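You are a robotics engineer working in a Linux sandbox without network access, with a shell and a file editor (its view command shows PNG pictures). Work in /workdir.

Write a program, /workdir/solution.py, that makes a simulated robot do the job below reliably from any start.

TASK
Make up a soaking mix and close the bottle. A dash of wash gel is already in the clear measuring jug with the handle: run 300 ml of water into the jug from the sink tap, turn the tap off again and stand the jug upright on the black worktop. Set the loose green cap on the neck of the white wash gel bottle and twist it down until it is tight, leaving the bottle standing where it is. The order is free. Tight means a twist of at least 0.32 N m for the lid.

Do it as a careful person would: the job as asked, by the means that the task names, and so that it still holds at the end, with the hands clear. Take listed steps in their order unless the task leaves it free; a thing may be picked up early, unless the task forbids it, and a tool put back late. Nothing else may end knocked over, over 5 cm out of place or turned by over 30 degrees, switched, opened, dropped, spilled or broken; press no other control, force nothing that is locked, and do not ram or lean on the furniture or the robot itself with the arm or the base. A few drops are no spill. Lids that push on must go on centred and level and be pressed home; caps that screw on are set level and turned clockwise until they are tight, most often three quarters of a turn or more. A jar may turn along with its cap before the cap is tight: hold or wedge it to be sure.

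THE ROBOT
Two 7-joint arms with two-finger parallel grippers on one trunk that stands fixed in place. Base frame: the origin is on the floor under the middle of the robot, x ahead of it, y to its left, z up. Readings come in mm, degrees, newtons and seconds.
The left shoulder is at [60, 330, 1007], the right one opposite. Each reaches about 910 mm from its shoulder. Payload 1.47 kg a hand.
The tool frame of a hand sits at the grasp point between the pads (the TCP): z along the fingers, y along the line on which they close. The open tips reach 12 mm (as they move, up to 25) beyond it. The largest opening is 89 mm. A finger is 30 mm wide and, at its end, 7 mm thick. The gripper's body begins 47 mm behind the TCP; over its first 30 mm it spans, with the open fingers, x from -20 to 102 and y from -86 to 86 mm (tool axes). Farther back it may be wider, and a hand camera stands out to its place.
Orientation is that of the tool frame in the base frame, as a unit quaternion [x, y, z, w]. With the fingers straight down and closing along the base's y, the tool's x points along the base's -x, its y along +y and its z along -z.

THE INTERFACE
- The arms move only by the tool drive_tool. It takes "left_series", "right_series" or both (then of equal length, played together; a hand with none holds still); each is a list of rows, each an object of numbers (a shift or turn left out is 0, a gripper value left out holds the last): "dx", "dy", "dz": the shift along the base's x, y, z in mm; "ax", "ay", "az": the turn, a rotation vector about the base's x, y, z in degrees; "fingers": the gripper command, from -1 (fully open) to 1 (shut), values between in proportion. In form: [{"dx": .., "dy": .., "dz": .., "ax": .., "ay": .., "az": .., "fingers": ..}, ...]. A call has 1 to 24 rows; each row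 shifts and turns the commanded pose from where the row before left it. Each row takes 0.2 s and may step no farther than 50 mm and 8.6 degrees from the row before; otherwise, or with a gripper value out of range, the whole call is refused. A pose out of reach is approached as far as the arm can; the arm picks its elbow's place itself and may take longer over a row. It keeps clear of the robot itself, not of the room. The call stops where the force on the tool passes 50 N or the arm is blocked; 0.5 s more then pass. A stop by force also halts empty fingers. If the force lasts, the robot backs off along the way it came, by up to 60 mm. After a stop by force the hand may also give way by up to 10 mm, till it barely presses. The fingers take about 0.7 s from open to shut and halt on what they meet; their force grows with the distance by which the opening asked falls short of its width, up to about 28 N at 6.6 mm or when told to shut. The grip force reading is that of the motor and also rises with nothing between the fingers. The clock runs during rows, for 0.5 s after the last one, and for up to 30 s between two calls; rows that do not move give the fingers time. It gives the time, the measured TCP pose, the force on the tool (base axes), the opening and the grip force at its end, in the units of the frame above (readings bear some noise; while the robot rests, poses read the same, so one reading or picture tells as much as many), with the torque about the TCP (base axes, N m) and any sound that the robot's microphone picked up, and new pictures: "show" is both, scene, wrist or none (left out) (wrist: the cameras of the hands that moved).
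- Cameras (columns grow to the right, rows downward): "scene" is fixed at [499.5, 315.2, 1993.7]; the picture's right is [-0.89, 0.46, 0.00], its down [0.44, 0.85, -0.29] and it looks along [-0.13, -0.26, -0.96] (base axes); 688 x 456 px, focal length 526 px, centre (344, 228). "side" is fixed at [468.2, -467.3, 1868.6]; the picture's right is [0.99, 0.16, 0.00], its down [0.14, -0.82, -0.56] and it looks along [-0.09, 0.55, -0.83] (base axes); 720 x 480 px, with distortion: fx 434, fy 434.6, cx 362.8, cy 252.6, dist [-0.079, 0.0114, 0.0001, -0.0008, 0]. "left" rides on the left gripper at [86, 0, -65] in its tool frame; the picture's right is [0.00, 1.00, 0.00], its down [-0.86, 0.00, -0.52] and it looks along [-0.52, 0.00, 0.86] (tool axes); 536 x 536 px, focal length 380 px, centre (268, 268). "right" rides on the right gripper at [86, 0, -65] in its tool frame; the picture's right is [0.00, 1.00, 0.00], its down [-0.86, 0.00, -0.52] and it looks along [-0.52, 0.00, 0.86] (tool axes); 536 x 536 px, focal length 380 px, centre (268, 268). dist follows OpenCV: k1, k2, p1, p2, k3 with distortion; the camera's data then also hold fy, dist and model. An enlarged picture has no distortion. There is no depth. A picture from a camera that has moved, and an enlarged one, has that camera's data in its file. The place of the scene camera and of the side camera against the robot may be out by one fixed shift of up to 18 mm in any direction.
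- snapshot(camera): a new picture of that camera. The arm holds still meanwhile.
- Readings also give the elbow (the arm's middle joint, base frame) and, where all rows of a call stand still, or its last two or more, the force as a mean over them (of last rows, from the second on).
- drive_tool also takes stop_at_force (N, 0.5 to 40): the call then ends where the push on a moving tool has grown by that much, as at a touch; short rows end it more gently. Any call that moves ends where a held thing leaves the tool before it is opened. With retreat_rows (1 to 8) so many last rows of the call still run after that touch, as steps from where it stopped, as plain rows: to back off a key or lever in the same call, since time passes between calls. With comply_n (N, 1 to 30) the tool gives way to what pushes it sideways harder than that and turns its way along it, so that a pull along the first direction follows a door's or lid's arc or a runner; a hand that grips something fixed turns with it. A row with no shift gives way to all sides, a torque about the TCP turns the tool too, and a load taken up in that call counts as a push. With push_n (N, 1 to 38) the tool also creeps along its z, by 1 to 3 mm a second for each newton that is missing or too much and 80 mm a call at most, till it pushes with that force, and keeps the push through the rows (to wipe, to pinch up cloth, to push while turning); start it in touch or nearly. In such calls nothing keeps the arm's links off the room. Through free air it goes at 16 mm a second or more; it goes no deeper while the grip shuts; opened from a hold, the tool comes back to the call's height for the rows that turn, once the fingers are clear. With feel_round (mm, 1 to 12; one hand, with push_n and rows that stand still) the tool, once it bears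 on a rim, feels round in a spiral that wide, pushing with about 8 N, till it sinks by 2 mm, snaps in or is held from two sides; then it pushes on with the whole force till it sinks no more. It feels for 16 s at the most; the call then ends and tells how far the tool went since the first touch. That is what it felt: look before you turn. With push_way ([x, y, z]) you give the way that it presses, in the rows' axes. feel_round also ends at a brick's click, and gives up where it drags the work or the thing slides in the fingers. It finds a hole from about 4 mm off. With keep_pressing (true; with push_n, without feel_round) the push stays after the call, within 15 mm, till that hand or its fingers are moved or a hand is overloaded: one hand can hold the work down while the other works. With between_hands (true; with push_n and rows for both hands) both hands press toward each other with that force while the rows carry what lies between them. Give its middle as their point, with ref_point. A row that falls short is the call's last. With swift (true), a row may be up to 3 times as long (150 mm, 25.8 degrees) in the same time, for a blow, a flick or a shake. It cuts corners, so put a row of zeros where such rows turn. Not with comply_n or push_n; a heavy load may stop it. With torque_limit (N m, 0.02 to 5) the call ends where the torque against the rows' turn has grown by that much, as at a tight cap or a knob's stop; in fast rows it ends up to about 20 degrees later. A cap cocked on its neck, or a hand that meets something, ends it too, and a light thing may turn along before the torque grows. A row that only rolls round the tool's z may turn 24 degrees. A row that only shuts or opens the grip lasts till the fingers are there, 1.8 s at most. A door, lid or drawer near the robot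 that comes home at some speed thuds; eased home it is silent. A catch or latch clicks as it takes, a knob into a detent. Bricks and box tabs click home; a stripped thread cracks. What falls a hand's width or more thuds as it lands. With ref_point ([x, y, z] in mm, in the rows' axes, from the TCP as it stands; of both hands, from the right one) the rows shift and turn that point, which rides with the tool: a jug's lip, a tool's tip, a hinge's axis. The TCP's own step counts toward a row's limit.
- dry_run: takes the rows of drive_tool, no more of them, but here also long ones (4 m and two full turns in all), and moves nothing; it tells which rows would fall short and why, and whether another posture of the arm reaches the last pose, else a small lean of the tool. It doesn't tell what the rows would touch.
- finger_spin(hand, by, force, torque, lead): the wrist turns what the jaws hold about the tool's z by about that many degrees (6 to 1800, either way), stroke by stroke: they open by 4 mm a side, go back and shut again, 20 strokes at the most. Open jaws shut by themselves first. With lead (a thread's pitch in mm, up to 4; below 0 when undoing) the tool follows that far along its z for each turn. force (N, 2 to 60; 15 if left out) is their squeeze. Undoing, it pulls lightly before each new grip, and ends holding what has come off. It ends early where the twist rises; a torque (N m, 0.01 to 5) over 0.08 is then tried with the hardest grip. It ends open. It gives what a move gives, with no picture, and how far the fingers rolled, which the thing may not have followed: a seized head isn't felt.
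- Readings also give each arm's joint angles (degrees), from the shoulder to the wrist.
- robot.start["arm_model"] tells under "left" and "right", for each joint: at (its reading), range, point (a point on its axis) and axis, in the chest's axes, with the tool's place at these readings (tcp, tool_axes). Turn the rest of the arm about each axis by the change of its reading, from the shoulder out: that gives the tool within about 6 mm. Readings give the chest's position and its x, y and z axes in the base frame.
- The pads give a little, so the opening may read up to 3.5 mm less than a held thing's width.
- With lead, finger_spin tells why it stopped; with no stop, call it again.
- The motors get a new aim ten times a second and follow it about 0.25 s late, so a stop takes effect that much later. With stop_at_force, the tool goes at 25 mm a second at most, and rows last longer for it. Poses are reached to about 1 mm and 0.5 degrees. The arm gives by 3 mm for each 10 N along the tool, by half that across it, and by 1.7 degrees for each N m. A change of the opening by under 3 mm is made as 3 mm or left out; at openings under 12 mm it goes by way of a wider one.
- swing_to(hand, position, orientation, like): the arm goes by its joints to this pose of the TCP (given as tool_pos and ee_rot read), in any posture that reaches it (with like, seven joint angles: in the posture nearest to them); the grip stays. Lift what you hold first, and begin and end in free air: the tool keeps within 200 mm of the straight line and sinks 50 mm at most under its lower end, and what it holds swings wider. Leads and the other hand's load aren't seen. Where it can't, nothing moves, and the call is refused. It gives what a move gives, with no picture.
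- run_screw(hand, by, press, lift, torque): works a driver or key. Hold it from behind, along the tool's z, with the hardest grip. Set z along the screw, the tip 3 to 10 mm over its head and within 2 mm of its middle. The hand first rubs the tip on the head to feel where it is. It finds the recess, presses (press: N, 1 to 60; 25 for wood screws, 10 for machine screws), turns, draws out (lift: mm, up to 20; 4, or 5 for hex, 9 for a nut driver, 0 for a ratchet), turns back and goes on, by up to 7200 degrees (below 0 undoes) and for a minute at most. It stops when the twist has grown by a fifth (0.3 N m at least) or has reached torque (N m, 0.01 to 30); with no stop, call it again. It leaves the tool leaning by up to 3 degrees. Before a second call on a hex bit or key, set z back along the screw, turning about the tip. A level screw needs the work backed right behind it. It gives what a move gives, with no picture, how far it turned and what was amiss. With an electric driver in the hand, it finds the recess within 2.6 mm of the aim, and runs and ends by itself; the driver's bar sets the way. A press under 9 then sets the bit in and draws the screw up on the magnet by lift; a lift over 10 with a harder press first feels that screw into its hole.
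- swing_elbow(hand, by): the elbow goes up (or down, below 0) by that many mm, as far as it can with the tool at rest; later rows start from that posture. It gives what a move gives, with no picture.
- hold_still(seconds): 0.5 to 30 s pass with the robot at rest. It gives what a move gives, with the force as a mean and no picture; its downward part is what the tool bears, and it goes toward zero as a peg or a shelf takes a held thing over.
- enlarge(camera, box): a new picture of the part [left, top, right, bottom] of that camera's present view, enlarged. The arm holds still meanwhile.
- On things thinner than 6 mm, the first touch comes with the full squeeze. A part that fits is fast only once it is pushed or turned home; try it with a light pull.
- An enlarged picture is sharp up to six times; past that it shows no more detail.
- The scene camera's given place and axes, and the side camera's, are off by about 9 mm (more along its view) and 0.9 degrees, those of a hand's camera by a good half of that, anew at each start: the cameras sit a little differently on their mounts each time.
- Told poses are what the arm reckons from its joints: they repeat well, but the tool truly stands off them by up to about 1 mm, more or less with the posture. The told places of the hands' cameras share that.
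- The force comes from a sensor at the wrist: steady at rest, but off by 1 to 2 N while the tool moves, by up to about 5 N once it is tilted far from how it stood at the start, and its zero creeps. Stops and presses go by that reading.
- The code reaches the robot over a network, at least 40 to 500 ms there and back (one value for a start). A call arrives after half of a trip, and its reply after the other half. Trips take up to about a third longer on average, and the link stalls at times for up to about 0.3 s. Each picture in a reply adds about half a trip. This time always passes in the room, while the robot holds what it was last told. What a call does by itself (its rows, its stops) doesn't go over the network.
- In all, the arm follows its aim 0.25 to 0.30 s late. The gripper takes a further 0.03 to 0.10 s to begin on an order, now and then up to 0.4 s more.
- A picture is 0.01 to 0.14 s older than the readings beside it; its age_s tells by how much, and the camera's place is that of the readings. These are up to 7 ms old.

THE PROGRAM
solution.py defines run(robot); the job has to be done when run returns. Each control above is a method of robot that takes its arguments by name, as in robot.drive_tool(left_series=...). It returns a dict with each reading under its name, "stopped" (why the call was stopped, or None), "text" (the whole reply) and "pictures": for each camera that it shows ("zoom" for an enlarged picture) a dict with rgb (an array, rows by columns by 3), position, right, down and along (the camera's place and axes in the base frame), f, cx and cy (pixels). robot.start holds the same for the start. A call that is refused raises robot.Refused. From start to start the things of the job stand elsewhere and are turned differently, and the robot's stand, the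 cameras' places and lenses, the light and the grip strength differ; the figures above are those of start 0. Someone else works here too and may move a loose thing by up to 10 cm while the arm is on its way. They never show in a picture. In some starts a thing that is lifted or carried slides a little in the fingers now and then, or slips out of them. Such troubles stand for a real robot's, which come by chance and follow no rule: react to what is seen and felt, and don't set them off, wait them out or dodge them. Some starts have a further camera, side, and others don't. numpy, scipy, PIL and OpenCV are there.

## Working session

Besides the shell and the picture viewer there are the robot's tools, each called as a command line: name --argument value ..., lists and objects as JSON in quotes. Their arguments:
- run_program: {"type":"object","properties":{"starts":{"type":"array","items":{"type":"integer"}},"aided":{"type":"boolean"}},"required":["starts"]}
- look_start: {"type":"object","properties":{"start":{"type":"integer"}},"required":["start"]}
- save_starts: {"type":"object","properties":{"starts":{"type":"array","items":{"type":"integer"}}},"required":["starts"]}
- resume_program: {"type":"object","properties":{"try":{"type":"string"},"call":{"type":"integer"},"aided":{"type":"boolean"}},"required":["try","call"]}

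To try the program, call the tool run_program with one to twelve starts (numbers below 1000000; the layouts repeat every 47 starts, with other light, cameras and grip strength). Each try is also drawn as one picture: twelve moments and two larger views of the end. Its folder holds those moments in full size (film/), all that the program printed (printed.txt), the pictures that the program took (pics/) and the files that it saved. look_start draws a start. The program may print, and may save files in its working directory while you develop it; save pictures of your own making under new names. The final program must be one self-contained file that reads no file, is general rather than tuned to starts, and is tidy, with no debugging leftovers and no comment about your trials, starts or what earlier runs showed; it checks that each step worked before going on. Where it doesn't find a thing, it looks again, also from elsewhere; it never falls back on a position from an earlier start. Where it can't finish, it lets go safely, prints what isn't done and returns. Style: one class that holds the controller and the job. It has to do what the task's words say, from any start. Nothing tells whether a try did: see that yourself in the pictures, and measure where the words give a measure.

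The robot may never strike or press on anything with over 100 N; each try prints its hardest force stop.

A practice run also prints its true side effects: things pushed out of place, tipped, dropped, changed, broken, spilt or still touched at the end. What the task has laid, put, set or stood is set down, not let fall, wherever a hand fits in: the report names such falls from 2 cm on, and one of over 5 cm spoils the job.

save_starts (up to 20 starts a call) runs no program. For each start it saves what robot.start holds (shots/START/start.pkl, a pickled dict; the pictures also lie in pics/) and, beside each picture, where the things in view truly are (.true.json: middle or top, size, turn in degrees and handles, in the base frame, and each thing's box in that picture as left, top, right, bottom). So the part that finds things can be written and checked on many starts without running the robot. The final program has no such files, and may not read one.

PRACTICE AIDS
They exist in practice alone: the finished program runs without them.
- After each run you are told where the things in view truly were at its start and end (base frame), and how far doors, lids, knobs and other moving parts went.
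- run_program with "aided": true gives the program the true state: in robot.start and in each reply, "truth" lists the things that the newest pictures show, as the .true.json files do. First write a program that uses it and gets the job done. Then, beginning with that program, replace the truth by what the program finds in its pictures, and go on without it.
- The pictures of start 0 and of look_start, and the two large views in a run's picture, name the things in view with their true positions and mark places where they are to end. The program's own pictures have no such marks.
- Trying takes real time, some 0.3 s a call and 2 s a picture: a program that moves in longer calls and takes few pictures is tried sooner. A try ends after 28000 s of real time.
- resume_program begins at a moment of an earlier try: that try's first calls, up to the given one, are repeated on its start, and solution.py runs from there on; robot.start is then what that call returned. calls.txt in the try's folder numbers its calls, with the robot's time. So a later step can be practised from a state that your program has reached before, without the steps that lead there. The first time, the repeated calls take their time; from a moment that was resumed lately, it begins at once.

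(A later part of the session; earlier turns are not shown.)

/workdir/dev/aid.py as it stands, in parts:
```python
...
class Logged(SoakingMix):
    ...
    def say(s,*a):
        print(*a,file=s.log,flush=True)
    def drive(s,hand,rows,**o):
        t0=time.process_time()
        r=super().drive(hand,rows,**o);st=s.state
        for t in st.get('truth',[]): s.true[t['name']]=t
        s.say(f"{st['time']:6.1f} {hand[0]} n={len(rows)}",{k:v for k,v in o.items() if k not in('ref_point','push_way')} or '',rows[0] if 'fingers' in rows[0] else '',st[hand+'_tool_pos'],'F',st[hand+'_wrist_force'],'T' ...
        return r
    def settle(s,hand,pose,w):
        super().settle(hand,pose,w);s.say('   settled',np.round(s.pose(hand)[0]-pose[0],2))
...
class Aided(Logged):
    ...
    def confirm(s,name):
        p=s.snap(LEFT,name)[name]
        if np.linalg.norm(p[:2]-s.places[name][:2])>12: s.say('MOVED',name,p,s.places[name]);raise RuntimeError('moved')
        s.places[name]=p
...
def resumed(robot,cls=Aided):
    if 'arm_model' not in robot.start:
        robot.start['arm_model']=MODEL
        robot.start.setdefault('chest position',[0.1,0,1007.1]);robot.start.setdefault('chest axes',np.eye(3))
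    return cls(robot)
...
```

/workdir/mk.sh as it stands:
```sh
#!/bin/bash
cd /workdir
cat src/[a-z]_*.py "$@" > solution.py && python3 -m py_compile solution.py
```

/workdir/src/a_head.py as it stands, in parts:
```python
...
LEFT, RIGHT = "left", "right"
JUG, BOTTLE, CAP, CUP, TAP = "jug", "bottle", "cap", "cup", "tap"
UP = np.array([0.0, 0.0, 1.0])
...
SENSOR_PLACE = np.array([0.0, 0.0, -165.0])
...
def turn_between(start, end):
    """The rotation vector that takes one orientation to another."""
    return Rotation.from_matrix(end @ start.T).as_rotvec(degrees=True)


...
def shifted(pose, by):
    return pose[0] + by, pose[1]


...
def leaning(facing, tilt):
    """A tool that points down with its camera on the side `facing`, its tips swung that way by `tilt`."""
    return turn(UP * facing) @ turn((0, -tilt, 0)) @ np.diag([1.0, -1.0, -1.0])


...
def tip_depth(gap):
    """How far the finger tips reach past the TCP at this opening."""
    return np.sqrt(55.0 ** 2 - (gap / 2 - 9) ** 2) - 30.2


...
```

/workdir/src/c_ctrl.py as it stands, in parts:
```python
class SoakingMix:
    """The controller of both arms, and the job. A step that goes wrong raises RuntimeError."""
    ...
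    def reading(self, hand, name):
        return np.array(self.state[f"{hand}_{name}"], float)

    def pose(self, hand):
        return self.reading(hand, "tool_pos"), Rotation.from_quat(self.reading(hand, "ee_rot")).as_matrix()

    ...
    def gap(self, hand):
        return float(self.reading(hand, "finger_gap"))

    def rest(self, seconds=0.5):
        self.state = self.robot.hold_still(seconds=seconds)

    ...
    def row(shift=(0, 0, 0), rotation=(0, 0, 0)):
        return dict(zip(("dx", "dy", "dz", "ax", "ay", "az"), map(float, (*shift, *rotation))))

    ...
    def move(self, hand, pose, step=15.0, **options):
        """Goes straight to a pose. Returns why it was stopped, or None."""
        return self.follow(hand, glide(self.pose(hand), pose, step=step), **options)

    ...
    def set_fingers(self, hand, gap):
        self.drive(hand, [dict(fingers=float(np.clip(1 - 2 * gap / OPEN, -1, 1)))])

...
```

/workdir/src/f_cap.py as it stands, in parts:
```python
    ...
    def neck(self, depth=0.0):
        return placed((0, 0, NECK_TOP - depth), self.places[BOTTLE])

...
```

run_program --starts '[18,6,3,1,12,11,8,14,7,16]' --aided true

```text
start 18: the program ran to its end; ended at 176 s after 116 calls; force stops 0; side effects: none; picture: runs/017_start18/film.png
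truly, at the start (base frame, mm): measuring jug middle [723.0, 50.0, 985.0], turned 37.0 degrees; wash gel bottle middle [717.0, 407.0, 1019.0], turned 159.0 degrees; lid middle [570.0, 350.0, 928.0], turned -90.0 degrees; tumble dryer power key middle [354.0, 173.0, 808.0], slid to -0.0 (shut 0.0, open 3.0)
truly, at the end (base frame, mm): measuring jug middle [723.0, 50.0, 985.0], turned 37.0 degrees; black worktop top [630.0, 650.0, 920.0], turned -90.0 degrees; wash gel bottle middle [719.0, 406.0, 1019.0], turned 102.0 degrees; lid middle [719.0, 406.0, 1114.0], turned 13.0 degrees; dosing cup middle [851.0, 200.0, 955.0], turned -90.0 degrees; sink tap middle [774.0, -283.0, 997.0], turned to -0.0 degrees (shut 0.0, open 50.0); laundry soap bar middle [805.0, -385.0, 969.0], turned -95.0 degrees; wrapped flannel pack middle [800.0, 342.0, 1618.0], turned 0.0 degrees
truly, parts that move: tumble dryer power key slides from 0 (shut) to 3 (open) mm: -0 at the start, -0 to -0 on the way, -0 at the end; sink tap turns from 0 (shut) to 50 (open) degrees: -0 at the start, -0 to -0 on the way, -0 at the end

start 6: the program ran to its end; ended at 207 s after 157 calls; force stops 0; side effects: none; picture: runs/017_start6/film.png
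truly, at the start (base frame, mm): measuring jug middle [610.0, 103.0, 985.0], turned -96.0 degrees; black worktop top [630.0, 700.0, 920.0], turned -90.0 degrees; wash gel bottle middle [699.0, 413.0, 1019.0], turned 37.0 degrees; lid middle [570.0, 400.0, 928.0], turned -90.0 degrees
truly, at the end (base frame, mm): measuring jug middle [610.0, 103.0, 985.0], turned -96.0 degrees; black worktop top [630.0, 700.0, 920.0], turned -90.0 degrees; wash gel bottle middle [698.0, 408.0, 1019.0], turned -1.0 degrees; lid middle [698.0, 408.0, 1114.0], turned 29.0 degrees; dosing cup middle [750.0, 216.0, 955.0], turned -90.0 degrees; sink tap middle [774.0, -233.0, 997.0], turned to -0.0 degrees (shut 0.0, open 50.0); laundry soap bar middle [805.0, -335.0, 969.0], turned -95.0 degrees; wrapped flannel pack middle [800.0, 392.0, 1618.0], turned 0.0 degrees
truly, parts that move: sink tap turns from 0 (shut) to 50 (open) degrees: -0 at the start, -0 to -0 on the way, -0 at the end

start 3: the program ran to its end; ended at 195 s after 105 calls; force stops 0; side effects: none; picture: runs/017_start3/film.png
truly, at the start (base frame, mm): measuring jug middle [508.0, 117.0, 985.0], turned 59.0 degrees; black worktop top [580.0, 700.0, 920.0], turned -90.0 degrees; wash gel bottle middle [625.0, 461.0, 1019.0], turned 72.0 degrees; lid middle [520.0, 400.0, 928.0], turned -90.0 degrees
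truly, at the end (base frame, mm): measuring jug middle [508.0, 117.0, 985.0], turned 59.0 degrees; black worktop top [580.0, 700.0, 920.0], turned -90.0 degrees; wash gel bottle middle [633.0, 451.0, 1019.0], turned -4.0 degrees; lid middle [633.0, 451.0, 1114.0], turned 14.0 degrees; dosing cup middle [816.0, 250.0, 955.0], turned -90.0 degrees; sink tap middle [724.0, -233.0, 997.0], turned to -0.0 degrees (shut 0.0, open 50.0); laundry soap bar middle [755.0, -335.0, 969.0], turned -95.0 degrees; soap dish middle [755.0, -325.0, 935.0], turned -98.0 degrees
truly, parts that move: sink tap turns from 0 (shut) to 50 (open) degrees: -0 at the start, -0 to -0 on the way, -0 at the end; tumble dryer power key slides from 0 (shut) to 3 (open) mm: -0 at the start, -0 to -0 on the way, -0 at the end; tumble dryer buzzer key slides from 0 (shut) to 3 (open) mm: -0 at the start, -0 to -0 on the way, -0 at the end; tumble dryer start key slides from 0 (shut) to 3 (open) mm: -0 at the start, -0 to -0 on the way, -0 at the end

start 1: the program ran to its end; ended at 144 s after 107 calls; force stops 0; side effects: none; picture: runs/017_start1/film.png
truly, at the start (base frame, mm): measuring jug middle [577.0, 69.0, 985.0], turned -10.0 degrees; black worktop top [630.0, 650.0, 920.0], turned -90.0 degrees; wash gel bottle middle [588.0, 476.0, 1019.0], turned 172.0 degrees
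truly, at the end (base frame, mm): measuring jug middle [577.0, 69.0, 985.0], turned -10.0 degrees; black worktop top [630.0, 650.0, 920.0], turned -90.0 degrees; wash gel bottle middle [587.0, 475.0, 1019.0], turned 153.0 degrees; lid middle [587.0, 475.0, 1114.0], turned 44.0 degrees; sink tap middle [774.0, -283.0, 997.0], turned to -0.0 degrees (shut 0.0, open 50.0); laundry soap bar middle [805.0, -385.0, 969.0], turned -95.0 degrees; dosing cup middle [830.0, 200.0, 955.0], turned -90.0 degrees
truly, parts that move: sink tap turns from 0 (shut) to 50 (open) degrees: -0 at the start, -0 to -0 on the way, -0 at the end; tumble dryer power key slides from 0 (shut) to 3 (open) mm: -0 at the start, -0 to -0 on the way, -0 at the end

start 12: the program ran to its end; ended at 155 s after 81 calls; force stops 0; side effects: none; picture: runs/017_start12/film.png
truly, at the start (base frame, mm): measuring jug middle [639.0, 65.0, 985.0], turned -115.0 degrees; wash gel bottle middle [671.0, 341.0, 1019.0], turned 64.0 degrees
truly, at the end (base frame, mm): measuring jug middle [639.0, 65.0, 985.0], turned -115.0 degrees; wash gel bottle middle [671.0, 341.0, 1019.0], turned 64.0 degrees; lid middle [671.0, 341.0, 1114.0], turned 13.0 degrees; dosing cup middle [698.0, 200.0, 955.0], turned -90.0 degrees; tumble dryer level key middle [352.0, 291.0, 754.0], slid to -0.0 (shut 0.0, open 3.0); tumble dryer delay key middle [352.0, 330.0, 754.0], slid to -0.0 (shut 0.0, open 3.0); tumble dryer programme dial middle [345.0, 423.0, 783.0], turned to 0.0 degrees (shut -144.0, open 144.0); tumble dryer time key middle [352.0, 252.0, 754.0], slid to -0.0 (shut 0.0, open 3.0); tumble dryer start key middle [354.0, 174.0, 772.0], slid to -0.0 (shut 0.0, open 3.0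); tumble dryer buzzer key middle [352.0, 214.0, 754.0], slid to -0.0 (shut 0.0, open 3.0)
truly, parts that move: sink tap turns from 0 (shut) to 50 (open) degrees: -0 at the start, -0 to -0 on the way, -0 at the end; tumble dryer programme dial turns from -144 (shut) to 144 (open) degrees: 0 at the start, 0 to 0 on the way, 0 at the end; tumble dryer delay key slides from 0 (shut) to 3 (open) mm: -0 at the start, -0 to -0 on the way, -0 at the end; tumble dryer level key slides from 0 (shut) to 3 (open) mm: -0 at the start, -0 to -0 on the way, -0 at the end; tumble dryer time key slides from 0 (shut) to 3 (open) mm: -0 at the start, -0 to -0 on the way, -0 at the end; tumble dryer buzzer key slides from 0 (shut) to 3 (open) mm: -0 at the start, -0 to -0 on the way, -0 at the end; tumble dryer start key slides from 0 (shut) to 3 (open) mm: -0 at the start, -0 to -0 on the way, -0 at the end

start 11: the program ran to its end; ended at 145 s after 77 calls; force stops 0; side effects: none; picture: runs/017_start11/film.png
truly, at the start (base frame, mm): measuring jug middle [636.0, 12.0, 985.0], turned 146.0 degrees; wash gel bottle middle [333.0, 4.0, 1019.0], turned 65.0 degrees; dosing cup middle [614.0, 150.0, 955.0], turned -90.0 degrees; lid middle [520.0, 300.0, 928.0], turned -90.0 degrees
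truly, at the end (base frame, mm): measuring jug middle [636.0, 12.0, 985.0], turned 146.0 degrees; black worktop top [580.0, 600.0, 920.0], turned -90.0 degrees; wash gel bottle middle [333.0, 3.0, 1019.0], turned 60.0 degrees; lid middle [333.0, 3.0, 1114.0], turned 9.0 degrees; dosing cup middle [614.0, 150.0, 955.0], turned -90.0 degrees
truly, parts that move: sink tap turns from 0 (shut) to 50 (open) degrees: -0 at the start, -0 to -0 on the way, -0 at the end

start 8: the program ran to its end; ended at 205 s after 108 calls; force stops 0; side effects: none; picture: runs/017_start8/film.png
truly, at the start (base frame, mm): measuring jug middle [448.0, 74.0, 985.0], turned 98.0 degrees; black worktop top [630.0, 650.0, 920.0], turned -90.0 degrees; wash gel bottle middle [580.0, 55.0, 1019.0], turned -131.0 degrees; lid middle [570.0, 350.0, 928.0], turned -90.0 degrees
truly, at the end (base frame, mm): measuring jug middle [448.0, 74.0, 985.0], turned 98.0 degrees; black worktop top [630.0, 650.0, 920.0], turned -90.0 degrees; wash gel bottle middle [578.0, 50.0, 1019.0], turned -176.0 degrees; lid middle [578.0, 50.0, 1114.0], turned -18.0 degrees; dosing cup middle [686.0, 200.0, 955.0], turned -90.0 degrees; sink tap middle [774.0, -283.0, 997.0], turned to -0.0 degrees (shut 0.0, open 50.0); laundry soap bar middle [805.0, -385.0, 969.0], turned -95.0 degrees
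truly, parts that move: sink tap turns from 0 (shut) to 50 (open) degrees: -0 at the start, -0 to -0 on the way, -0 at the end

start 14: the program ran to its end; ended at 132 s after 82 calls; force stops 0; side effects: none; picture: runs/017_start14/film.png
truly, at the start (base frame, mm): measuring jug middle [688.0, -35.0, 985.0], turned -82.0 degrees; wash gel bottle middle [607.0, 131.0, 1019.0], turned 75.0 degrees
truly, at the end (base frame, mm): measuring jug middle [688.0, -35.0, 985.0], turned -82.0 degrees; wash gel bottle middle [607.0, 131.0, 1019.0], turned 75.0 degrees; lid middle [607.0, 131.0, 1114.0], turned 42.0 degrees; dosing cup middle [838.0, 150.0, 955.0], turned -90.0 degrees
truly, parts that move: sink tap turns from 0 (shut) to 50 (open) degrees: -0 at the start, -0 to -0 on the way, -0 at the end

start 7: the program ran to its end; ended at 180 s after 114 calls; force stops 0; side effects: none; picture: runs/017_start7/film.png
truly, at the start (base frame, mm): measuring jug middle [353.0, 121.0, 985.0], turned 87.0 degrees; wash gel bottle middle [435.0, 445.0, 1019.0], turned -15.0 degrees
truly, at the end (base frame, mm): measuring jug middle [353.0, 121.0, 985.0], turned 87.0 degrees; wash gel bottle middle [439.0, 438.0, 1019.0], turned -82.0 degrees; lid middle [439.0, 438.0, 1114.0], turned 21.0 degrees; sink tap middle [724.0, -333.0, 997.0], turned to -0.0 degrees (shut 0.0, open 50.0); laundry soap bar middle [755.0, -435.0, 969.0], turned -95.0 degrees; dosing cup middle [700.0, 192.0, 955.0], turned -90.0 degrees; tumble dryer programme dial middle [295.0, 373.0, 783.0], turned to 0.0 degrees (shut -144.0, open 144.0); soap dish middle [755.0, -425.0, 935.0], turned -98.0 degrees
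truly, parts that move: sink tap turns from 0 (shut) to 50 (open) degrees: -0 at the start, -0 to -0 on the way, -0 at the end; tumble dryer programme dial turns from -144 (shut) to 144 (open) degrees: 0 at the start, 0 to 0 on the way, 0 at the end

start 16: the program ran to its end; ended at 100 s after 74 calls; force stops 0; side effects: none; picture: runs/017_start16/film.png
truly, at the start (base frame, mm): measuring jug middle [468.0, 177.0, 985.0], turned -87.0 degrees; wash gel bottle middle [600.0, 263.0, 1019.0], turned -64.0 degrees; lid middle [520.0, 300.0, 928.0], turned -90.0 degrees; dosing cup middle [589.0, 150.0, 955.0], turned -90.0 degrees
truly, at the end (base frame, mm): measuring jug middle [468.0, 177.0, 985.0], turned -87.0 degrees; wash gel bottle middle [597.0, 262.0, 1019.0], turned -61.0 degrees; lid middle [597.0, 262.0, 1116.0], turned -59.0 degrees; dosing cup middle [589.0, 150.0, 955.0], turned -90.0 degrees; sink tap middle [724.0, -333.0, 997.0], turned to -0.0 degrees (shut 0.0, open 50.0); laundry soap bar middle [755.0, -435.0, 969.0], turned -95.0 degrees; soap dish middle [755.0, -425.0, 935.0], turned -98.0 degrees; navy iron plug middle [700.0, 160.0, 1606.0], turned -20.0 degrees
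truly, parts that move: sink tap turns from 0 (shut) to 50 (open) degrees: -0 at the start, -0 to -0 on the way, -0 at the end
```

```bash
cd /workdir; for s in 18 6 3 1 12 11 8 14 7 16; do echo "=== $s"; grep -E "^<< (plan|hold|tight)|MOVED|STOP" runs/017_start$s/log.txt | sed 's/np.float64//g; s/ q \[[^]]*\]//; s/stopped in //; s/(left hand)//' | cut -c1-170; grep twist runs/017_start$s/log.txt | awk '{printf "%s ",$2}'; echo; done
```

```text
=== 18
<< plan_cap (25, (2.258597726001369), (56.69483741218558, 100)) cpu 2.3 water 0.0
<< hold_bottle False cpu 0.1 water 0.0
  50.9 l n=15 {'stop_at_force': 2.5}  [716.0, 404.6, 1148.4] F [0.1, -0.7, -0.3] T [0.09, 0.06, 0.02] g 37.6 27.1  STOP row 7 : the force on the tool changed by as much a
  63.1 l n=14 {'stop_at_force': 2.5}  [714.3, 405.7, 1148.5] F [0.3, -0.4, 0.6] T [0.07, -0.01, 0.0] g 37.6 27.9  STOP row 7 : the force on the tool changed by as much as
  72.5 l n=15 {'stop_at_force': 2.5}  [715.0, 403.9, 1139.2] F [0.0, -0.9, 0.3] T [0.13, 0.01, 0.01] g 37.6 27.7  STOP row 15 : the force on the tool changed by as much a
 135.3 l n=23 {'torque_limit': 0.09}  [714.8, 409.9, 1138.4] F [0.0, 0.0, 0.0] T [0.02, -0.02, -0.01] g 37.6 27.6  STOP row 17 : the torque grew by the amount asked; the 
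 173.6 l n=4   [721.3, 412.9, 1153.9] F [0.1, -0.6, 0.1] T [0.08, 0.02, 0.03] g 26.8 0.0  STOP row 4 : the held thing left the tool; the commanded pose is now the measure
<< tighten_pressed 0.17017206237076932 cpu 0.2 water 0.0
-0.011 0.159 0.191 0.146 0.205 0.158 0.140 0.173 0.003 
=== 6
<< plan_cap (15, (-22.182384064959855), (29.90255404626421, 45)) cpu 2.5 water 0.0
<< hold_bottle False cpu 0.1 water 0.0
  53.1 l n=15 {'stop_at_force': 2.5}  [697.3, 412.4, 1137.7] F [-0.4, 0.7, 1.0] T [-0.04, -0.07, -0.03] g 37.6 23.9  STOP row 15 : the force on the tool changed by as muc
 169.2 l n=11 {'torque_limit': 0.09}  [697.9, 411.4, 1138.0] F [-0.2, 0.6, 2.1] T [0.0, -0.06, -0.02] g 37.6 23.5  STOP row 11 : the torque grew by the amount asked; the 
 204.2 l n=4   [709.5, 409.8, 1153.2] F [-0.4, 0.5, 0.0] T [-0.06, -0.06, -0.02] g 26.5 0.1  STOP row 4 : the held thing left the tool; the commanded pose is now the meas
<< tighten_pressed 0.1446992847384284 cpu 0.2 water 0.0
-0.015 0.180 0.211 0.189 0.164 0.125 0.144 -0.000 
=== 3
<< plan_cap (15, (-6.344774336221262), (63.05648027186353, 100)) cpu 0.6 water 0.0
<< hold_bottle False cpu 0.1 water 0.0
  61.8 l n=15 {'stop_at_force': 2.5}  [623.9, 461.5, 1138.8] F [0.4, -0.1, 0.5] T [0.03, 0.0, 0.0] g 37.3 27.6  STOP row 14 : the force on the tool changed by as much as 
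 139.1 l n=23 {'torque_limit': 0.09}  [624.4, 460.9, 1135.9] F [0.4, 0.2, 1.0] T [-0.06, 0.05, -0.01] g 37.3 28.2  STOP row 19 : the torque grew by the amount asked; the 
 190.6 l n=4   [636.8, 460.0, 1152.9] F [-0.1, 0.2, 0.1] T [-0.01, -0.02, -0.01] g 22.3 0.0  STOP row 4 : the held thing left the tool; the commanded pose is now the meas
<< tighten_pressed 0.06093846384930862 cpu 0.2 water 0.0
-0.003 0.069 0.101 0.097 0.021 0.038 0.044 0.051 -0.010 
=== 1
<< plan_cap (0, (17.245302761177285), (65.4541411958708, 100)) cpu 0.1 water 0.0
<< hold_bottle False cpu 0.1 water 0.0
  49.3 l n=15 {'stop_at_force': 2.5}  [586.8, 475.8, 1135.4] F [-0.1, -0.2, 0.6] T [-0.01, -0.01, 0.0] g 37.3 24.1  STOP row 14 : the force on the tool changed by as much
 103.2 l n=23 {'torque_limit': 0.09}  [587.6, 476.3, 1133.3] F [-0.8, 0.3, 0.7] T [-0.01, 0.02, -0.02] g 37.3 25.2  STOP row 13 : the torque grew by the amount asked; the
 141.6 l n=4   [587.0, 478.4, 1150.6] F [-0.1, 0.0, -0.4] T [-0.01, -0.01, 0.0] g 16.5 0.1  STOP row 4 : the held thing left the tool; the commanded pose is now the measu
<< tighten_pressed 0.15357715255449694 cpu 0.2 water 0.0
-0.000 0.159 0.193 0.243 0.180 0.188 0.249 0.154 0.000 
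=== 12
<< plan_cap (15, (47.2569596955825), (51.040774468592865, 100)) cpu 1.4 water 0.0
<< hold_bottle True cpu 2.2 water 0.0
  80.4 l n=15 {'stop_at_force': 2.5}  [670.7, 339.7, 1138.4] F [0.5, 0.1, 0.0] T [0.05, -0.03, 0.02] g 37.7 27.7  STOP row 15 : the force on the tool changed by as much a
 125.2 l n=23 {'torque_limit': 0.09}  [668.8, 340.5, 1136.3] F [1.5, -0.3, 1.0] T [0.03, -0.07, -0.12] g 37.2 27.3  STOP row 13 : the torque grew by the amount asked; the
<< tighten_gripped 0.502962375835713 cpu 0.1 water 0.0
-0.007 0.174 0.238 0.339 0.399 0.506 0.003 
=== 11
<< plan_cap (0, (-3.7437996749647215), (-0.06505823815734146, 100)) cpu 0.1 water 0.0
<< hold_bottle True cpu 1.2 water 0.0
  67.7 l n=15 {'stop_at_force': 2.5}  [332.8, 3.8, 1134.6] F [-0.6, 0.2, 0.3] T [-0.03, -0.01, 0.01] g 37.7 27.7  STOP row 14 : the force on the tool changed by as much a
 114.4 l n=23 {'torque_limit': 0.09}  [332.4, 4.4, 1132.6] F [-0.4, -0.6, 0.8] T [0.01, -0.05, -0.12] g 37.1 27.9  STOP row 13 : the torque grew by the amount asked; the 
<< tighten_gripped 0.4721374964452445 cpu 0.1 water 0.0
0.000 0.201 0.270 0.350 0.381 0.391 0.472 0.000 
=== 8
<< plan_cap (15, (2.245302761177285), (22.13260031569046, 100)) cpu 0.6 water 0.0
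<< hold_bottle False cpu 2.5 water 0.0
  69.8 l n=15 {'stop_at_force': 2.5}  [578.4, 55.7, 1138.1] F [-0.3, 0.5, 0.7] T [-0.04, -0.06, 0.01] g 37.2 27.5  STOP row 14 : the force on the tool changed by as much 
 144.8 l n=23 {'torque_limit': 0.09}  [578.0, 54.3, 1136.7] F [0.3, 0.1, 0.3] T [-0.07, 0.07, 0.0] g 37.5 27.6  STOP row 15 : the torque grew by the amount asked; the com
 201.0 l n=4   [585.3, 51.1, 1153.8] F [0.2, 0.2, 0.0] T [-0.03, 0.04, -0.01] g 26.4 0.1  STOP row 4 : the held thing left the tool; the commanded pose is now the measure
<< tighten_pressed 0.17301833469558403 cpu 0.2 water 0.0
0.004 0.108 0.172 0.153 0.155 0.216 0.170 0.171 -0.002 
=== 14
<< plan_cap (15, (-3.7056323662991306), (30.025877190470748, 100)) cpu 0.8 water 0.0
<< hold_bottle True cpu 1.8 water 0.0
  61.4 l n=15 {'stop_at_force': 2.5}  [605.9, 130.6, 1137.9] F [-0.1, 0.0, 0.2] T [0.0, -0.04, 0.01] g 37.6 22.6  STOP row 15 : the force on the tool changed by as much a
 108.8 l n=23 {'torque_limit': 0.09}  [605.4, 132.4, 1136.0] F [-0.1, 0.1, 1.6] T [0.05, -0.09, -0.16] g 37.2 22.5  STOP row 13 : the torque grew by the amount asked; the
<< tighten_gripped 0.5048801774716564 cpu 0.1 water 0.0
0.014 0.137 0.229 0.296 0.442 0.533 0.028 
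=== 7
<< plan_cap (0, (-3.7304423808765352), (67.05353413240715, 100)) cpu 0.1 water 0.0
<< hold_bottle False cpu 5.3 water 0.0
  59.1 l n=15 {'stop_at_force': 2.5}  [435.2, 444.5, 1144.8] F [0.1, 0.3, 0.7] T [-0.03, 0.04, 0.0] g 37.4 28.4  STOP row 6 : the force on the tool changed by as much as 
  73.2 l n=15 {'stop_at_force': 2.5}  [434.6, 445.5, 1134.9] F [-0.2, -0.4, 0.5] T [0.02, 0.01, 0.0] g 37.4 27.6  STOP row 14 : the force on the tool changed by as much a
 133.6 l n=23 {'torque_limit': 0.09}  [434.5, 444.8, 1132.9] F [-0.5, 0.4, 1.9] T [-0.09, 0.03, -0.02] g 37.1 27.3  STOP row 18 : the torque grew by the amount asked; the
 176.5 l n=4   [435.5, 442.5, 1151.0] F [-0.2, 0.1, 0.6] T [-0.02, -0.01, 0.0] g 15.7 0.1  STOP row 4 : the held thing left the tool; the commanded pose is now the measur
<< tighten_pressed 0.10120599112065062 cpu 0.2 water 0.0
-0.010 0.134 0.047 0.034 0.053 0.096 0.123 0.091 -0.010 
=== 16
<< plan_cap (45, (-48.73044238087653), (42.92762334836466, 100)) cpu 0.2 water 0.0
<< hold_bottle False cpu 0.9 water 0.0
  52.5 l n=15 {'stop_at_force': 2.5}  [591.5, 254.4, 1141.2] F [-0.1, 0.4, 0.3] T [-0.06, 0.02, 0.0] g 37.2 27.0  STOP row 14 : the force on the tool changed by as much a
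  61.9 l n=23 {'torque_limit': 0.09}  [590.1, 254.7, 1140.9] F [-0.4, -0.3, 0.9] T [-0.22, 0.14, -0.01] g 37.2 26.6  STOP row 3 : the torque grew by the amount asked; the
  97.3 l n=4   [589.7, 263.2, 1153.7] F [0.1, -0.1, 0.4] T [-0.01, 0.07, 0.01] g 26.5 0.1  STOP row 4 : the held thing left the tool; the commanded pose is now the measur
<< tighten_pressed 0.006440794682496809 cpu 0.2 water 0.0
0.023 0.063 -0.002 0.050 0.046 0.028 0.002 0.030 0.023 
```

```bash
cd /workdir; for s in 1 18; do grep -A45 ">> tighten_pressed" runs/017_start$s/log.txt | sed 's/ q \[[^]]*\]//' | cut -c1-150 | sed -n 4,36p; done; grep -A8 ">> run_cap_down" runs/017_start16/log.txt | cut -c1-170
```

```text
 106.6 l n=1  {'fingers': 0.6396396396396395} [587.6, 476.7, 1163.2] F [-0.4, 0.2, -0.2] T [-0.02, -0.06, 0.0] g 16.5 0.0  
    TRUE [('measuring jug', [577.0, 69.0, 985.0], -10.0, 0), ('wash gel bottle', [587.0, 477.0, 1019.0], 167.0, 0), ('lid', [587.0, 477.0, 1114.0], 67
 108.8 l n=8   [586.8, 476.0, 1150.3] F [0.0, 0.5, 0.5] T [-0.06, 0.0, 0.0] g 16.5 0.2  
 109.6 l n=1   [586.9, 476.1, 1150.1] F [-0.1, 0.3, -0.1] T [-0.04, -0.01, 0.0] g 16.5 0.1  
 110.4 l n=1   [586.5, 477.0, 1151.2] F [-0.1, 0.3, -0.2] T [-0.05, -0.02, 0.0] g 16.5 0.0  
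 111.2 l n=1   [587.4, 477.7, 1149.9] F [-0.2, 0.3, -0.3] T [-0.03, -0.02, 0.0] g 16.5 0.0  
 112.0 l n=1   [587.0, 476.3, 1151.0] F [-0.1, 0.4, -0.1] T [-0.05, -0.01, 0.0] g 16.5 0.1  
 112.8 l n=1   [586.3, 477.2, 1151.0] F [-0.1, 0.3, -0.1] T [-0.04, -0.01, 0.0] g 16.5 0.1  
   settled [-0.7   0.2   0.21]
   twist -0.000 [-0.04, -0.03, 0.0] [-0.2, 0.3, -0.1] [-0.12, 0.26, -0.12]
 114.8 l n=2   [586.6, 477.3, 1147.0] F [-0.1, 0.1, -0.2] T [-0.02, -0.01, 0.01] g 16.5 0.1  
 115.8 l n=2   [586.4, 477.2, 1146.4] F [0.6, 0.4, 5.1] T [-0.01, -0.02, 0.01] g 16.5 0.2  
 116.8 l n=2   [586.3, 477.2, 1146.3] F [0.7, 0.3, 9.4] T [-0.02, 0.0, 0.01] g 16.5 0.3  
 117.8 l n=2   [586.1, 477.2, 1146.2] F [0.1, 0.0, 14.6] T [-0.03, 0.05, 0.02] g 16.5 0.8  
 118.7 l n=2   [585.9, 477.2, 1146.1] F [-0.9, 0.0, 19.6] T [-0.07, 0.08, 0.01] g 16.8 1.1  
 120.3 l n=2   [584.7, 477.7, 1145.5] F [-3.4, 0.4, 26.8] T [-0.17, 0.18, -0.03] g 16.8 8.5  
 121.3 l n=2   [584.7, 477.7, 1145.9] F [-2.6, 0.2, 30.3] T [-0.19, 0.26, 0.03] g 12.5 2.4  
 122.3 l n=2   [584.6, 477.7, 1145.8] F [-3.4, 0.3, 34.3] T [-0.26, 0.3, 0.04] g 12.9 3.1  
 123.3 l n=2   [584.6, 477.7, 1145.8] F [-5.5, -1.0, 37.1] T [-0.26, 0.41, 0.04] g 12.5 2.6  
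 124.3 l n=2   [584.4, 477.8, 1145.8] F [-3.8, 0.0, 38.5] T [-0.28, 0.36, 0.03] g 13.2 4.2  
 125.5 l n=3   [584.7, 478.2, 1145.7] F [-5.4, -1.0, 38.3] T [-0.24, 0.4, 0.23] g 12.9 3.1  
   twist 0.159 [-0.25, 0.42, 0.15] [-5.1, -0.8, 38.3] [-5.21, -0.78, 38.3]
 127.7 l n=3   [585.4, 478.4, 1145.8] F [-3.0, 1.1, 38.3] T [-0.29, 0.36, 0.23] g 12.9 2.9  
   twist 0.193 [-0.29, 0.37, 0.19] [-3.0, 0.9, 38.2] [-3.09, 0.94, 38.25]
 130.0 l n=3   [585.9, 477.8, 1145.6] F [-2.8, 0.0, 37.9] T [-0.34, 0.33, 0.27] g 12.9 2.8  
   twist 0.243 [-0.35, 0.31, 0.24] [-2.6, 0.0, 37.9] [-2.5, -0.09, 37.96]
 132.3 l n=3   [586.9, 477.3, 1145.7] F [1.6, 0.1, 37.0] T [-0.34, 0.27, 0.2] g 12.9 2.8  
   twist 0.180 [-0.39, 0.26, 0.18] [1.6, 0.0, 37.8] [1.57, -0.09, 37.82]
 134.6 l n=3   [587.7, 476.0, 1145.7] F [2.9, -2.2, 37.6] T [-0.43, 0.25, 0.23] g 12.9 3.2  
   twist 0.188 [-0.41, 0.31, 0.19] [0.4, -2.7, 38.0] [0.66, -2.6, 37.88]
 136.8 l n=3   [588.0, 474.7, 1145.5] F [1.3, -3.4, 38.0] T [-0.44, 0.3, 0.27] g 12.9 3.1  
   twist 0.249 [-0.45, 0.28, 0.25] [1.2, -3.2, 37.9] [1.25, -3.25, 37.97]
 139.1 l n=3   [587.6, 473.0, 1145.7] F [1.4, -4.8, 37.9] T [-0.55, 0.32, 0.24] g 12.9 2.8  
 139.0 l n=1  {'fingers': 0.4144144144144144} [714.8, 410.0, 1168.0] F [0.0, -0.2, -0.4] T [0.01, -0.02, 0.01] g 25.5 0.1  
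    TRUE [('measuring jug', [723.0, 50.0, 985.0], 37.0, 0), ('wash gel bottle', [718.0, 412.0, 1019.0], 130.0, 0), ('lid', [718.0, 412.0, 1114.0], 53.
 142.2 l n=11   [719.4, 414.3, 1154.7] F [0.2, -0.2, 0.2] T [0.05, 0.02, 0.0] g 25.5 0.0  
   settled [-0.34 -0.35  0.02]
   twist -0.011 [0.02, 0.03, -0.01] [0.3, -0.1, 0.0] [0.22, -0.22, -0.02]
 144.4 l n=2   [719.7, 414.3, 1151.9] F [0.4, -0.1, 2.0] T [0.03, 0.03, 0.0] g 25.5 0.2  
 145.5 l n=2   [719.5, 414.3, 1151.7] F [1.2, 0.2, 6.7] T [0.04, -0.02, -0.01] g 25.5 0.0  
 146.6 l n=2   [718.9, 414.0, 1151.3] F [1.6, 0.6, 10.6] T [0.03, 0.02, -0.01] g 25.5 0.3  
 147.7 l n=2   [718.4, 413.9, 1151.3] F [2.0, 0.6, 14.1] T [0.03, 0.02, -0.02] g 26.0 0.7  
 148.9 l n=2   [718.4, 414.2, 1151.1] F [2.4, 0.8, 19.1] T [0.09, 0.06, -0.02] g 26.4 2.0  
 150.0 l n=2   [718.0, 414.5, 1151.1] F [2.6, 0.9, 22.4] T [0.06, 0.05, -0.05] g 26.8 3.3  
 151.1 l n=2   [718.2, 414.6, 1151.0] F [1.5, 1.1, 25.7] T [0.09, 0.14, -0.08] g 26.8 3.5  
 152.7 l n=2   [717.0, 415.5, 1150.9] F [-1.8, 1.7, 29.9] T [0.07, 0.15, -0.05] g 24.9 3.2  
 153.8 l n=2   [716.8, 415.5, 1150.8] F [-0.8, 1.9, 33.5] T [0.08, 0.19, -0.08] g 25.3 3.8  
 154.9 l n=2   [716.7, 415.5, 1150.8] F [-1.5, 1.3, 35.4] T [0.02, 0.19, -0.11] g 25.3 4.2  
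 156.2 l n=3   [717.2, 415.6, 1150.7] F [-3.3, 1.6, 34.3] T [-0.01, 0.14, 0.18] g 25.5 4.9  
   twist 0.159 [0.02, 0.14, 0.13] [-2.2, 2.0, 34.4] [-2.12, 1.64, 34.49]
 158.6 l n=3   [718.4, 416.6, 1150.6] F [-0.5, 2.4, 33.2] T [0.01, 0.0, 0.26] g 25.5 5.5  
   twist 0.191 [0.0, 0.06, 0.19] [-0.5, 2.6, 33.7] [-0.68, 2.5, 33.59]
 161.1 l n=3   [720.1, 415.7, 1150.6] F [1.5, 2.0, 32.7] T [-0.03, -0.05, 0.22] g 25.5 4.5  
   twist 0.146 [-0.01, -0.06, 0.18] [2.7, 1.6, 32.4] [2.34, 1.81, 32.43]
 163.6 l n=3   [721.5, 414.5, 1150.6] F [2.9, 1.1, 32.4] T [-0.08, -0.02, 0.21] g 25.5 4.7  
   twist 0.205 [-0.13, -0.05, 0.2] [1.9, 0.6, 32.2] [1.9, 0.49, 32.03]
 166.1 l n=3   [722.0, 412.5, 1150.6] F [3.0, -1.4, 31.5] T [-0.22, -0.05, 0.22] g 25.3 4.3  
   twist 0.158 [-0.15, -0.09, 0.17] [3.2, -0.7, 31.4] [3.29, -0.56, 31.4]
 168.5 l n=3   [721.8, 410.8, 1150.7] F [4.5, -2.0, 31.4] T [-0.28, -0.11, 0.2] g 25.3 4.2  
   twist 0.140 [-0.31, -0.1, 0.12] [4.5, -1.4, 31.4] [4.29, -1.73, 31.3]
 170.9 l n=3   [721.9, 409.0, 1150.8] F [3.4, -3.1, 31.2] T [-0.37, -0.04, 0.17] g 25.3 3.6  
   twist 0.173 [-0.36, -0.07, 0.16] [3.5, -2.9, 31.5] [3.57, -3.08, 31.31]
 173.6 l n=4   [721.3, 412.9, 1153.9] F [0.1, -0.6, 0.1] T [0.08, 0.02, 0.03] g 26.8 0.0  STOP stopped in row 4 (left hand): the held thing left the t
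   twist 0.003 [0.05, -0.01, 0.01] [0.0, -0.4, -0.1] [0.1, -0.3, -0.13]
<< tighten_pressed 0.17017206237076932 cpu 0.2 water 0.0
 176.1 l n=3   [721.3, 412.9, 1192.9] F [0.2, -0.2, 0.0] T [0.01, 0.02, 0.0] g 26.8 0.1  
>> run_cap_down
  53.5 l n=2   [591.2, 254.0, 1141.2] F [-0.7, 0.5, 4.1] T [0.0, 0.04, 0.01] g 37.2 27.3 q [-15, -7, 35, 109, -42, 61, 79]  
  54.6 l n=2   [590.9, 253.8, 1141.2] F [-0.9, 0.6, 5.4] T [0.04, 0.04, 0.02] g 37.2 27.1 q [-15, -7, 35, 109, -42, 61, 79]  
  55.6 l n=2   [590.7, 253.5, 1141.2] F [-1.2, 1.1, 8.0] T [0.09, 0.1, 0.02] g 37.2 27.0 q [-15, -7, 35, 109, -42, 61, 79]  
  56.7 l n=2   [590.9, 253.5, 1141.2] F [-1.8, 1.2, 9.4] T [0.16, 0.17, 0.03] g 37.2 26.6 q [-15, -7, 35, 109, -42, 61, 79]  
  57.7 l n=2   [590.9, 254.0, 1141.2] F [-2.1, 0.9, 10.9] T [0.12, 0.2, 0.05] g 37.2 26.9 q [-15, -7, 35, 109, -42, 61, 79]  
  58.7 l n=2   [590.8, 254.2, 1140.9] F [-2.3, 1.3, 10.9] T [0.18, 0.27, 0.06] g 37.2 27.7 q [-15, -7, 35, 109, -42, 61, 79]  
  59.8 l n=2   [590.9, 254.3, 1140.9] F [-2.4, 1.5, 11.1] T [0.21, 0.29, 0.03] g 37.2 26.9 q [-15, -7, 35, 109, -42, 61, 79]  
  60.8 l n=2   [590.9, 254.1, 1140.8] F [-2.4, 1.5, 12.3] T [0.21, 0.27, 0.04] g 37.2 27.4 q [-15, -7, 35, 109, -42, 61, 79]  
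```

```bash
cd /workdir; grep -E " 10[5-9]\.[0-9] s" runs/017_start1/calls.txt; grep -E " 1(3[6-9]|4[0-2])\.[0-9] s" runs/017_start18/calls.txt
cat > /tmp/t.py <<'E'
class P(Aided):
    def wrench(s):
        s.rest()
        place,axes=s.pose(LEFT);sensor=axes@SENSOR_PLACE/1000;F=s.reading(LEFT,'mean force')
        return F,s.reading(LEFT,'wrist_torque')+np.cross(sensor,F-s.reading(LEFT,'wrist_force'))
    def net(s,tag=''):
        F,T=s.wrench();F=F-s.F0;T=T-s.T0;place,axes=s.pose(LEFT)
        M=T-np.cross(axes@s.tip/1000,F)
        s.say('  ',tag,'F',np.round(F,1),'M',np.round(M,2),'tip',np.round(place+axes@s.tip,1),'tilt',np.round(turn_between(s.ax0,axes),1),'g',s.gap(LEFT))
        return F,M
    def balance(s,force,n,kf=.35,kt=1.2):
        for i in range(n):
            F,M=s.net()
            if abs(force-F[2])<1.2 and np.hypot(*F[:2])<.6 and np.hypot(*M[:2])<.1: break
            d=np.r_[F[:2]*kf,-np.clip((force-F[2])*.75,-9,9)];w=np.r_[M[:2]*kt,0]
            s.depth-=d[2]
            SoakingMix.drive(s,LEFT,[s.row(d/2,w/2)]*2,ref_point=(s.pose(LEFT)[1]@s.tip).tolist())
    def start(s,axes,tip,gap):
        s.set_fingers(LEFT,gap);s.confirm(BOTTLE);s.tip=np.array(tip,float);s.ax0=axes
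        on=s.neck(-4)-axes@s.tip,axes
        s.move(LEFT,shifted(on,15*UP));s.move(LEFT,shifted(on,3*UP));s.settle(LEFT,shifted(on,3*UP),.7)
        s.F0,s.T0=s.wrench();s.depth=0
    def spin(s,a,step=2,**o):
        n=int(a/step)
        r=SoakingMix.drive(s,LEFT,[s.row(rotation=-UP*a/n)]*n,ref_point=(s.pose(LEFT)[1]@s.tip).tolist(),**o)
        s.say('   spin',a,r,s.state['left_wrist_force'],s.state['left_wrist_torque'])
    def end(s):
        s.drive(LEFT,[s.row(UP*s.depth/4)]*4);s.move(LEFT,shifted(s.pose(LEFT),15*UP));s.confirm(BOTTLE)
def run(robot):
    j=resumed(robot,P);j.places[BOTTLE]=np.array([587.,477,0])
    j.start(leaning(50,0),(0,0,tip_depth(0)),0)
    j.balance(45,10)
    for i in range(5):
        j.spin(6);j.balance(45,2)
    j.end()
E
./mk.sh dev/aid.py /tmp/t.py
```

```text
70 105.4 s drive_tool
71 106.6 s drive_tool
72 106.6 s snapshot
73 108.8 s drive_tool
74 109.6 s drive_tool
83 136.4 s drive_tool
84 137.7 s drive_tool
85 139.0 s drive_tool
86 139.2 s snapshot
87 142.2 s drive_tool
```

```bash
cd /workdir && ls && ls src dev runs && wc -l src/*.py dev/*.py && cat mk.sh && cat /tmp/t.py && nproc
```

```text
__pycache__
dev
mk.sh
pics
runs
shots
solution.py
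src
start0
dev:
aid.py
ex.py
kin.py
u.py

runs:
002_start1
003_start1
004_start1
005_start1
006_start1
007_start1
008_start1
009_start1
010_start2
011_start0
011_start1
011_start11
011_start14
011_start17
011_start18
011_start3
011_start4
011_start6
011_start8
012_start2
013_start2
014_start2
015_start0
015_start11
015_start18
015_start6
016_start0
017_start1
017_start11
017_start12
017_start14
017_start16
017_start18
017_start3
017_start6
017_start7
017_start8

src:
a_head.py
c_ctrl.py
e_jug.py
f_cap.py
  153 src/a_head.py
  199 src/c_ctrl.py
  146 src/e_jug.py
  201 src/f_cap.py
   65 dev/aid.py
   36 dev/ex.py
   48 dev/kin.py
   17 dev/u.py
  865 total
#!/bin/bash
cd /workdir
cat src/[a-z]_*.py "$@" > solution.py && python3 -m py_compile solution.py
class P(Aided):
    def wrench(s):
        s.rest()
        place,axes=s.pose(LEFT);sensor=axes@SENSOR_PLACE/1000;F=s.reading(LEFT,'mean force')
        return F,s.reading(LEFT,'wrist_torque')+np.cross(sensor,F-s.reading(LEFT,'wrist_force'))
    def net(s,tag=''):
        F,T=s.wrench();F=F-s.F0;T=T-s.T0;place,axes=s.pose(LEFT)
        M=T-np.cross(axes@s.tip/1000,F)
        s.say('  ',tag,'F',np.round(F,1),'M',np.round(M,2),'tip',np.round(place+axes@s.tip,1),'tilt',np.round(turn_between(s.ax0,axes),1),'g',s.gap(LEFT))
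        return F,M
    def balance(s,force,n,kf=.35,kt=1.2):
        for i in range(n):
            F,M=s.net()
            if abs(force-F[2])<1.2 and np.hypot(*F[:2])<.6 and np.hypot(*M[:2])<.1: break
            d=np.r_[F[:2]*kf,-np.clip((force-F[2])*.75,-9,9)];w=np.r_[M[:2]*kt,0]
            s.depth-=d[2]
            SoakingMix.drive(s,LEFT,[s.row(d/2,w/2)]*2,ref_point=(s.pose(LEFT)[1]@s.tip).tolist())
    def start(s,axes,tip,gap):
        s.set_fingers(LEFT,gap);s.confirm(BOTTLE);s.tip=np.array(tip,float);s.ax0=axes
        on=s.neck(-4)-axes@s.tip,axes
        s.move(LEFT,shifted(on,15*UP));s.move(LEFT,shifted(on,3*UP));s.settle(LEFT,shifted(on,3*UP),.7)
        s.F0,s.T0=s.wrench();s.depth=0
    def spin(s,a,step=2,**o):
        n=int(a/step)
        r=SoakingMix.drive(s,LEFT,[s.row(rotation=-UP*a/n)]*n,ref_point=(s.pose(LEFT)[1]@s.tip).tolist(),**o)
        s.say('   spin',a,r,s.state['left_wrist_force'],s.state['left_wrist_torque'])
    def end(s):
        s.drive(LEFT,[s.row(UP*s.depth/4)]*4);s.move(LEFT,shifted(s.pose(LEFT),15*UP));s.confirm(BOTTLE)
def run(robot):
    j=resumed(robot,P);j.places[BOTTLE]=np.array([587.,477,0])
    j.start(leaning(50,0),(0,0,tip_depth(0)),0)
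    j.balance(45,10)
    for i in range(5):
        j.spin(6);j.balance(45,2)
    j.end()
2
```

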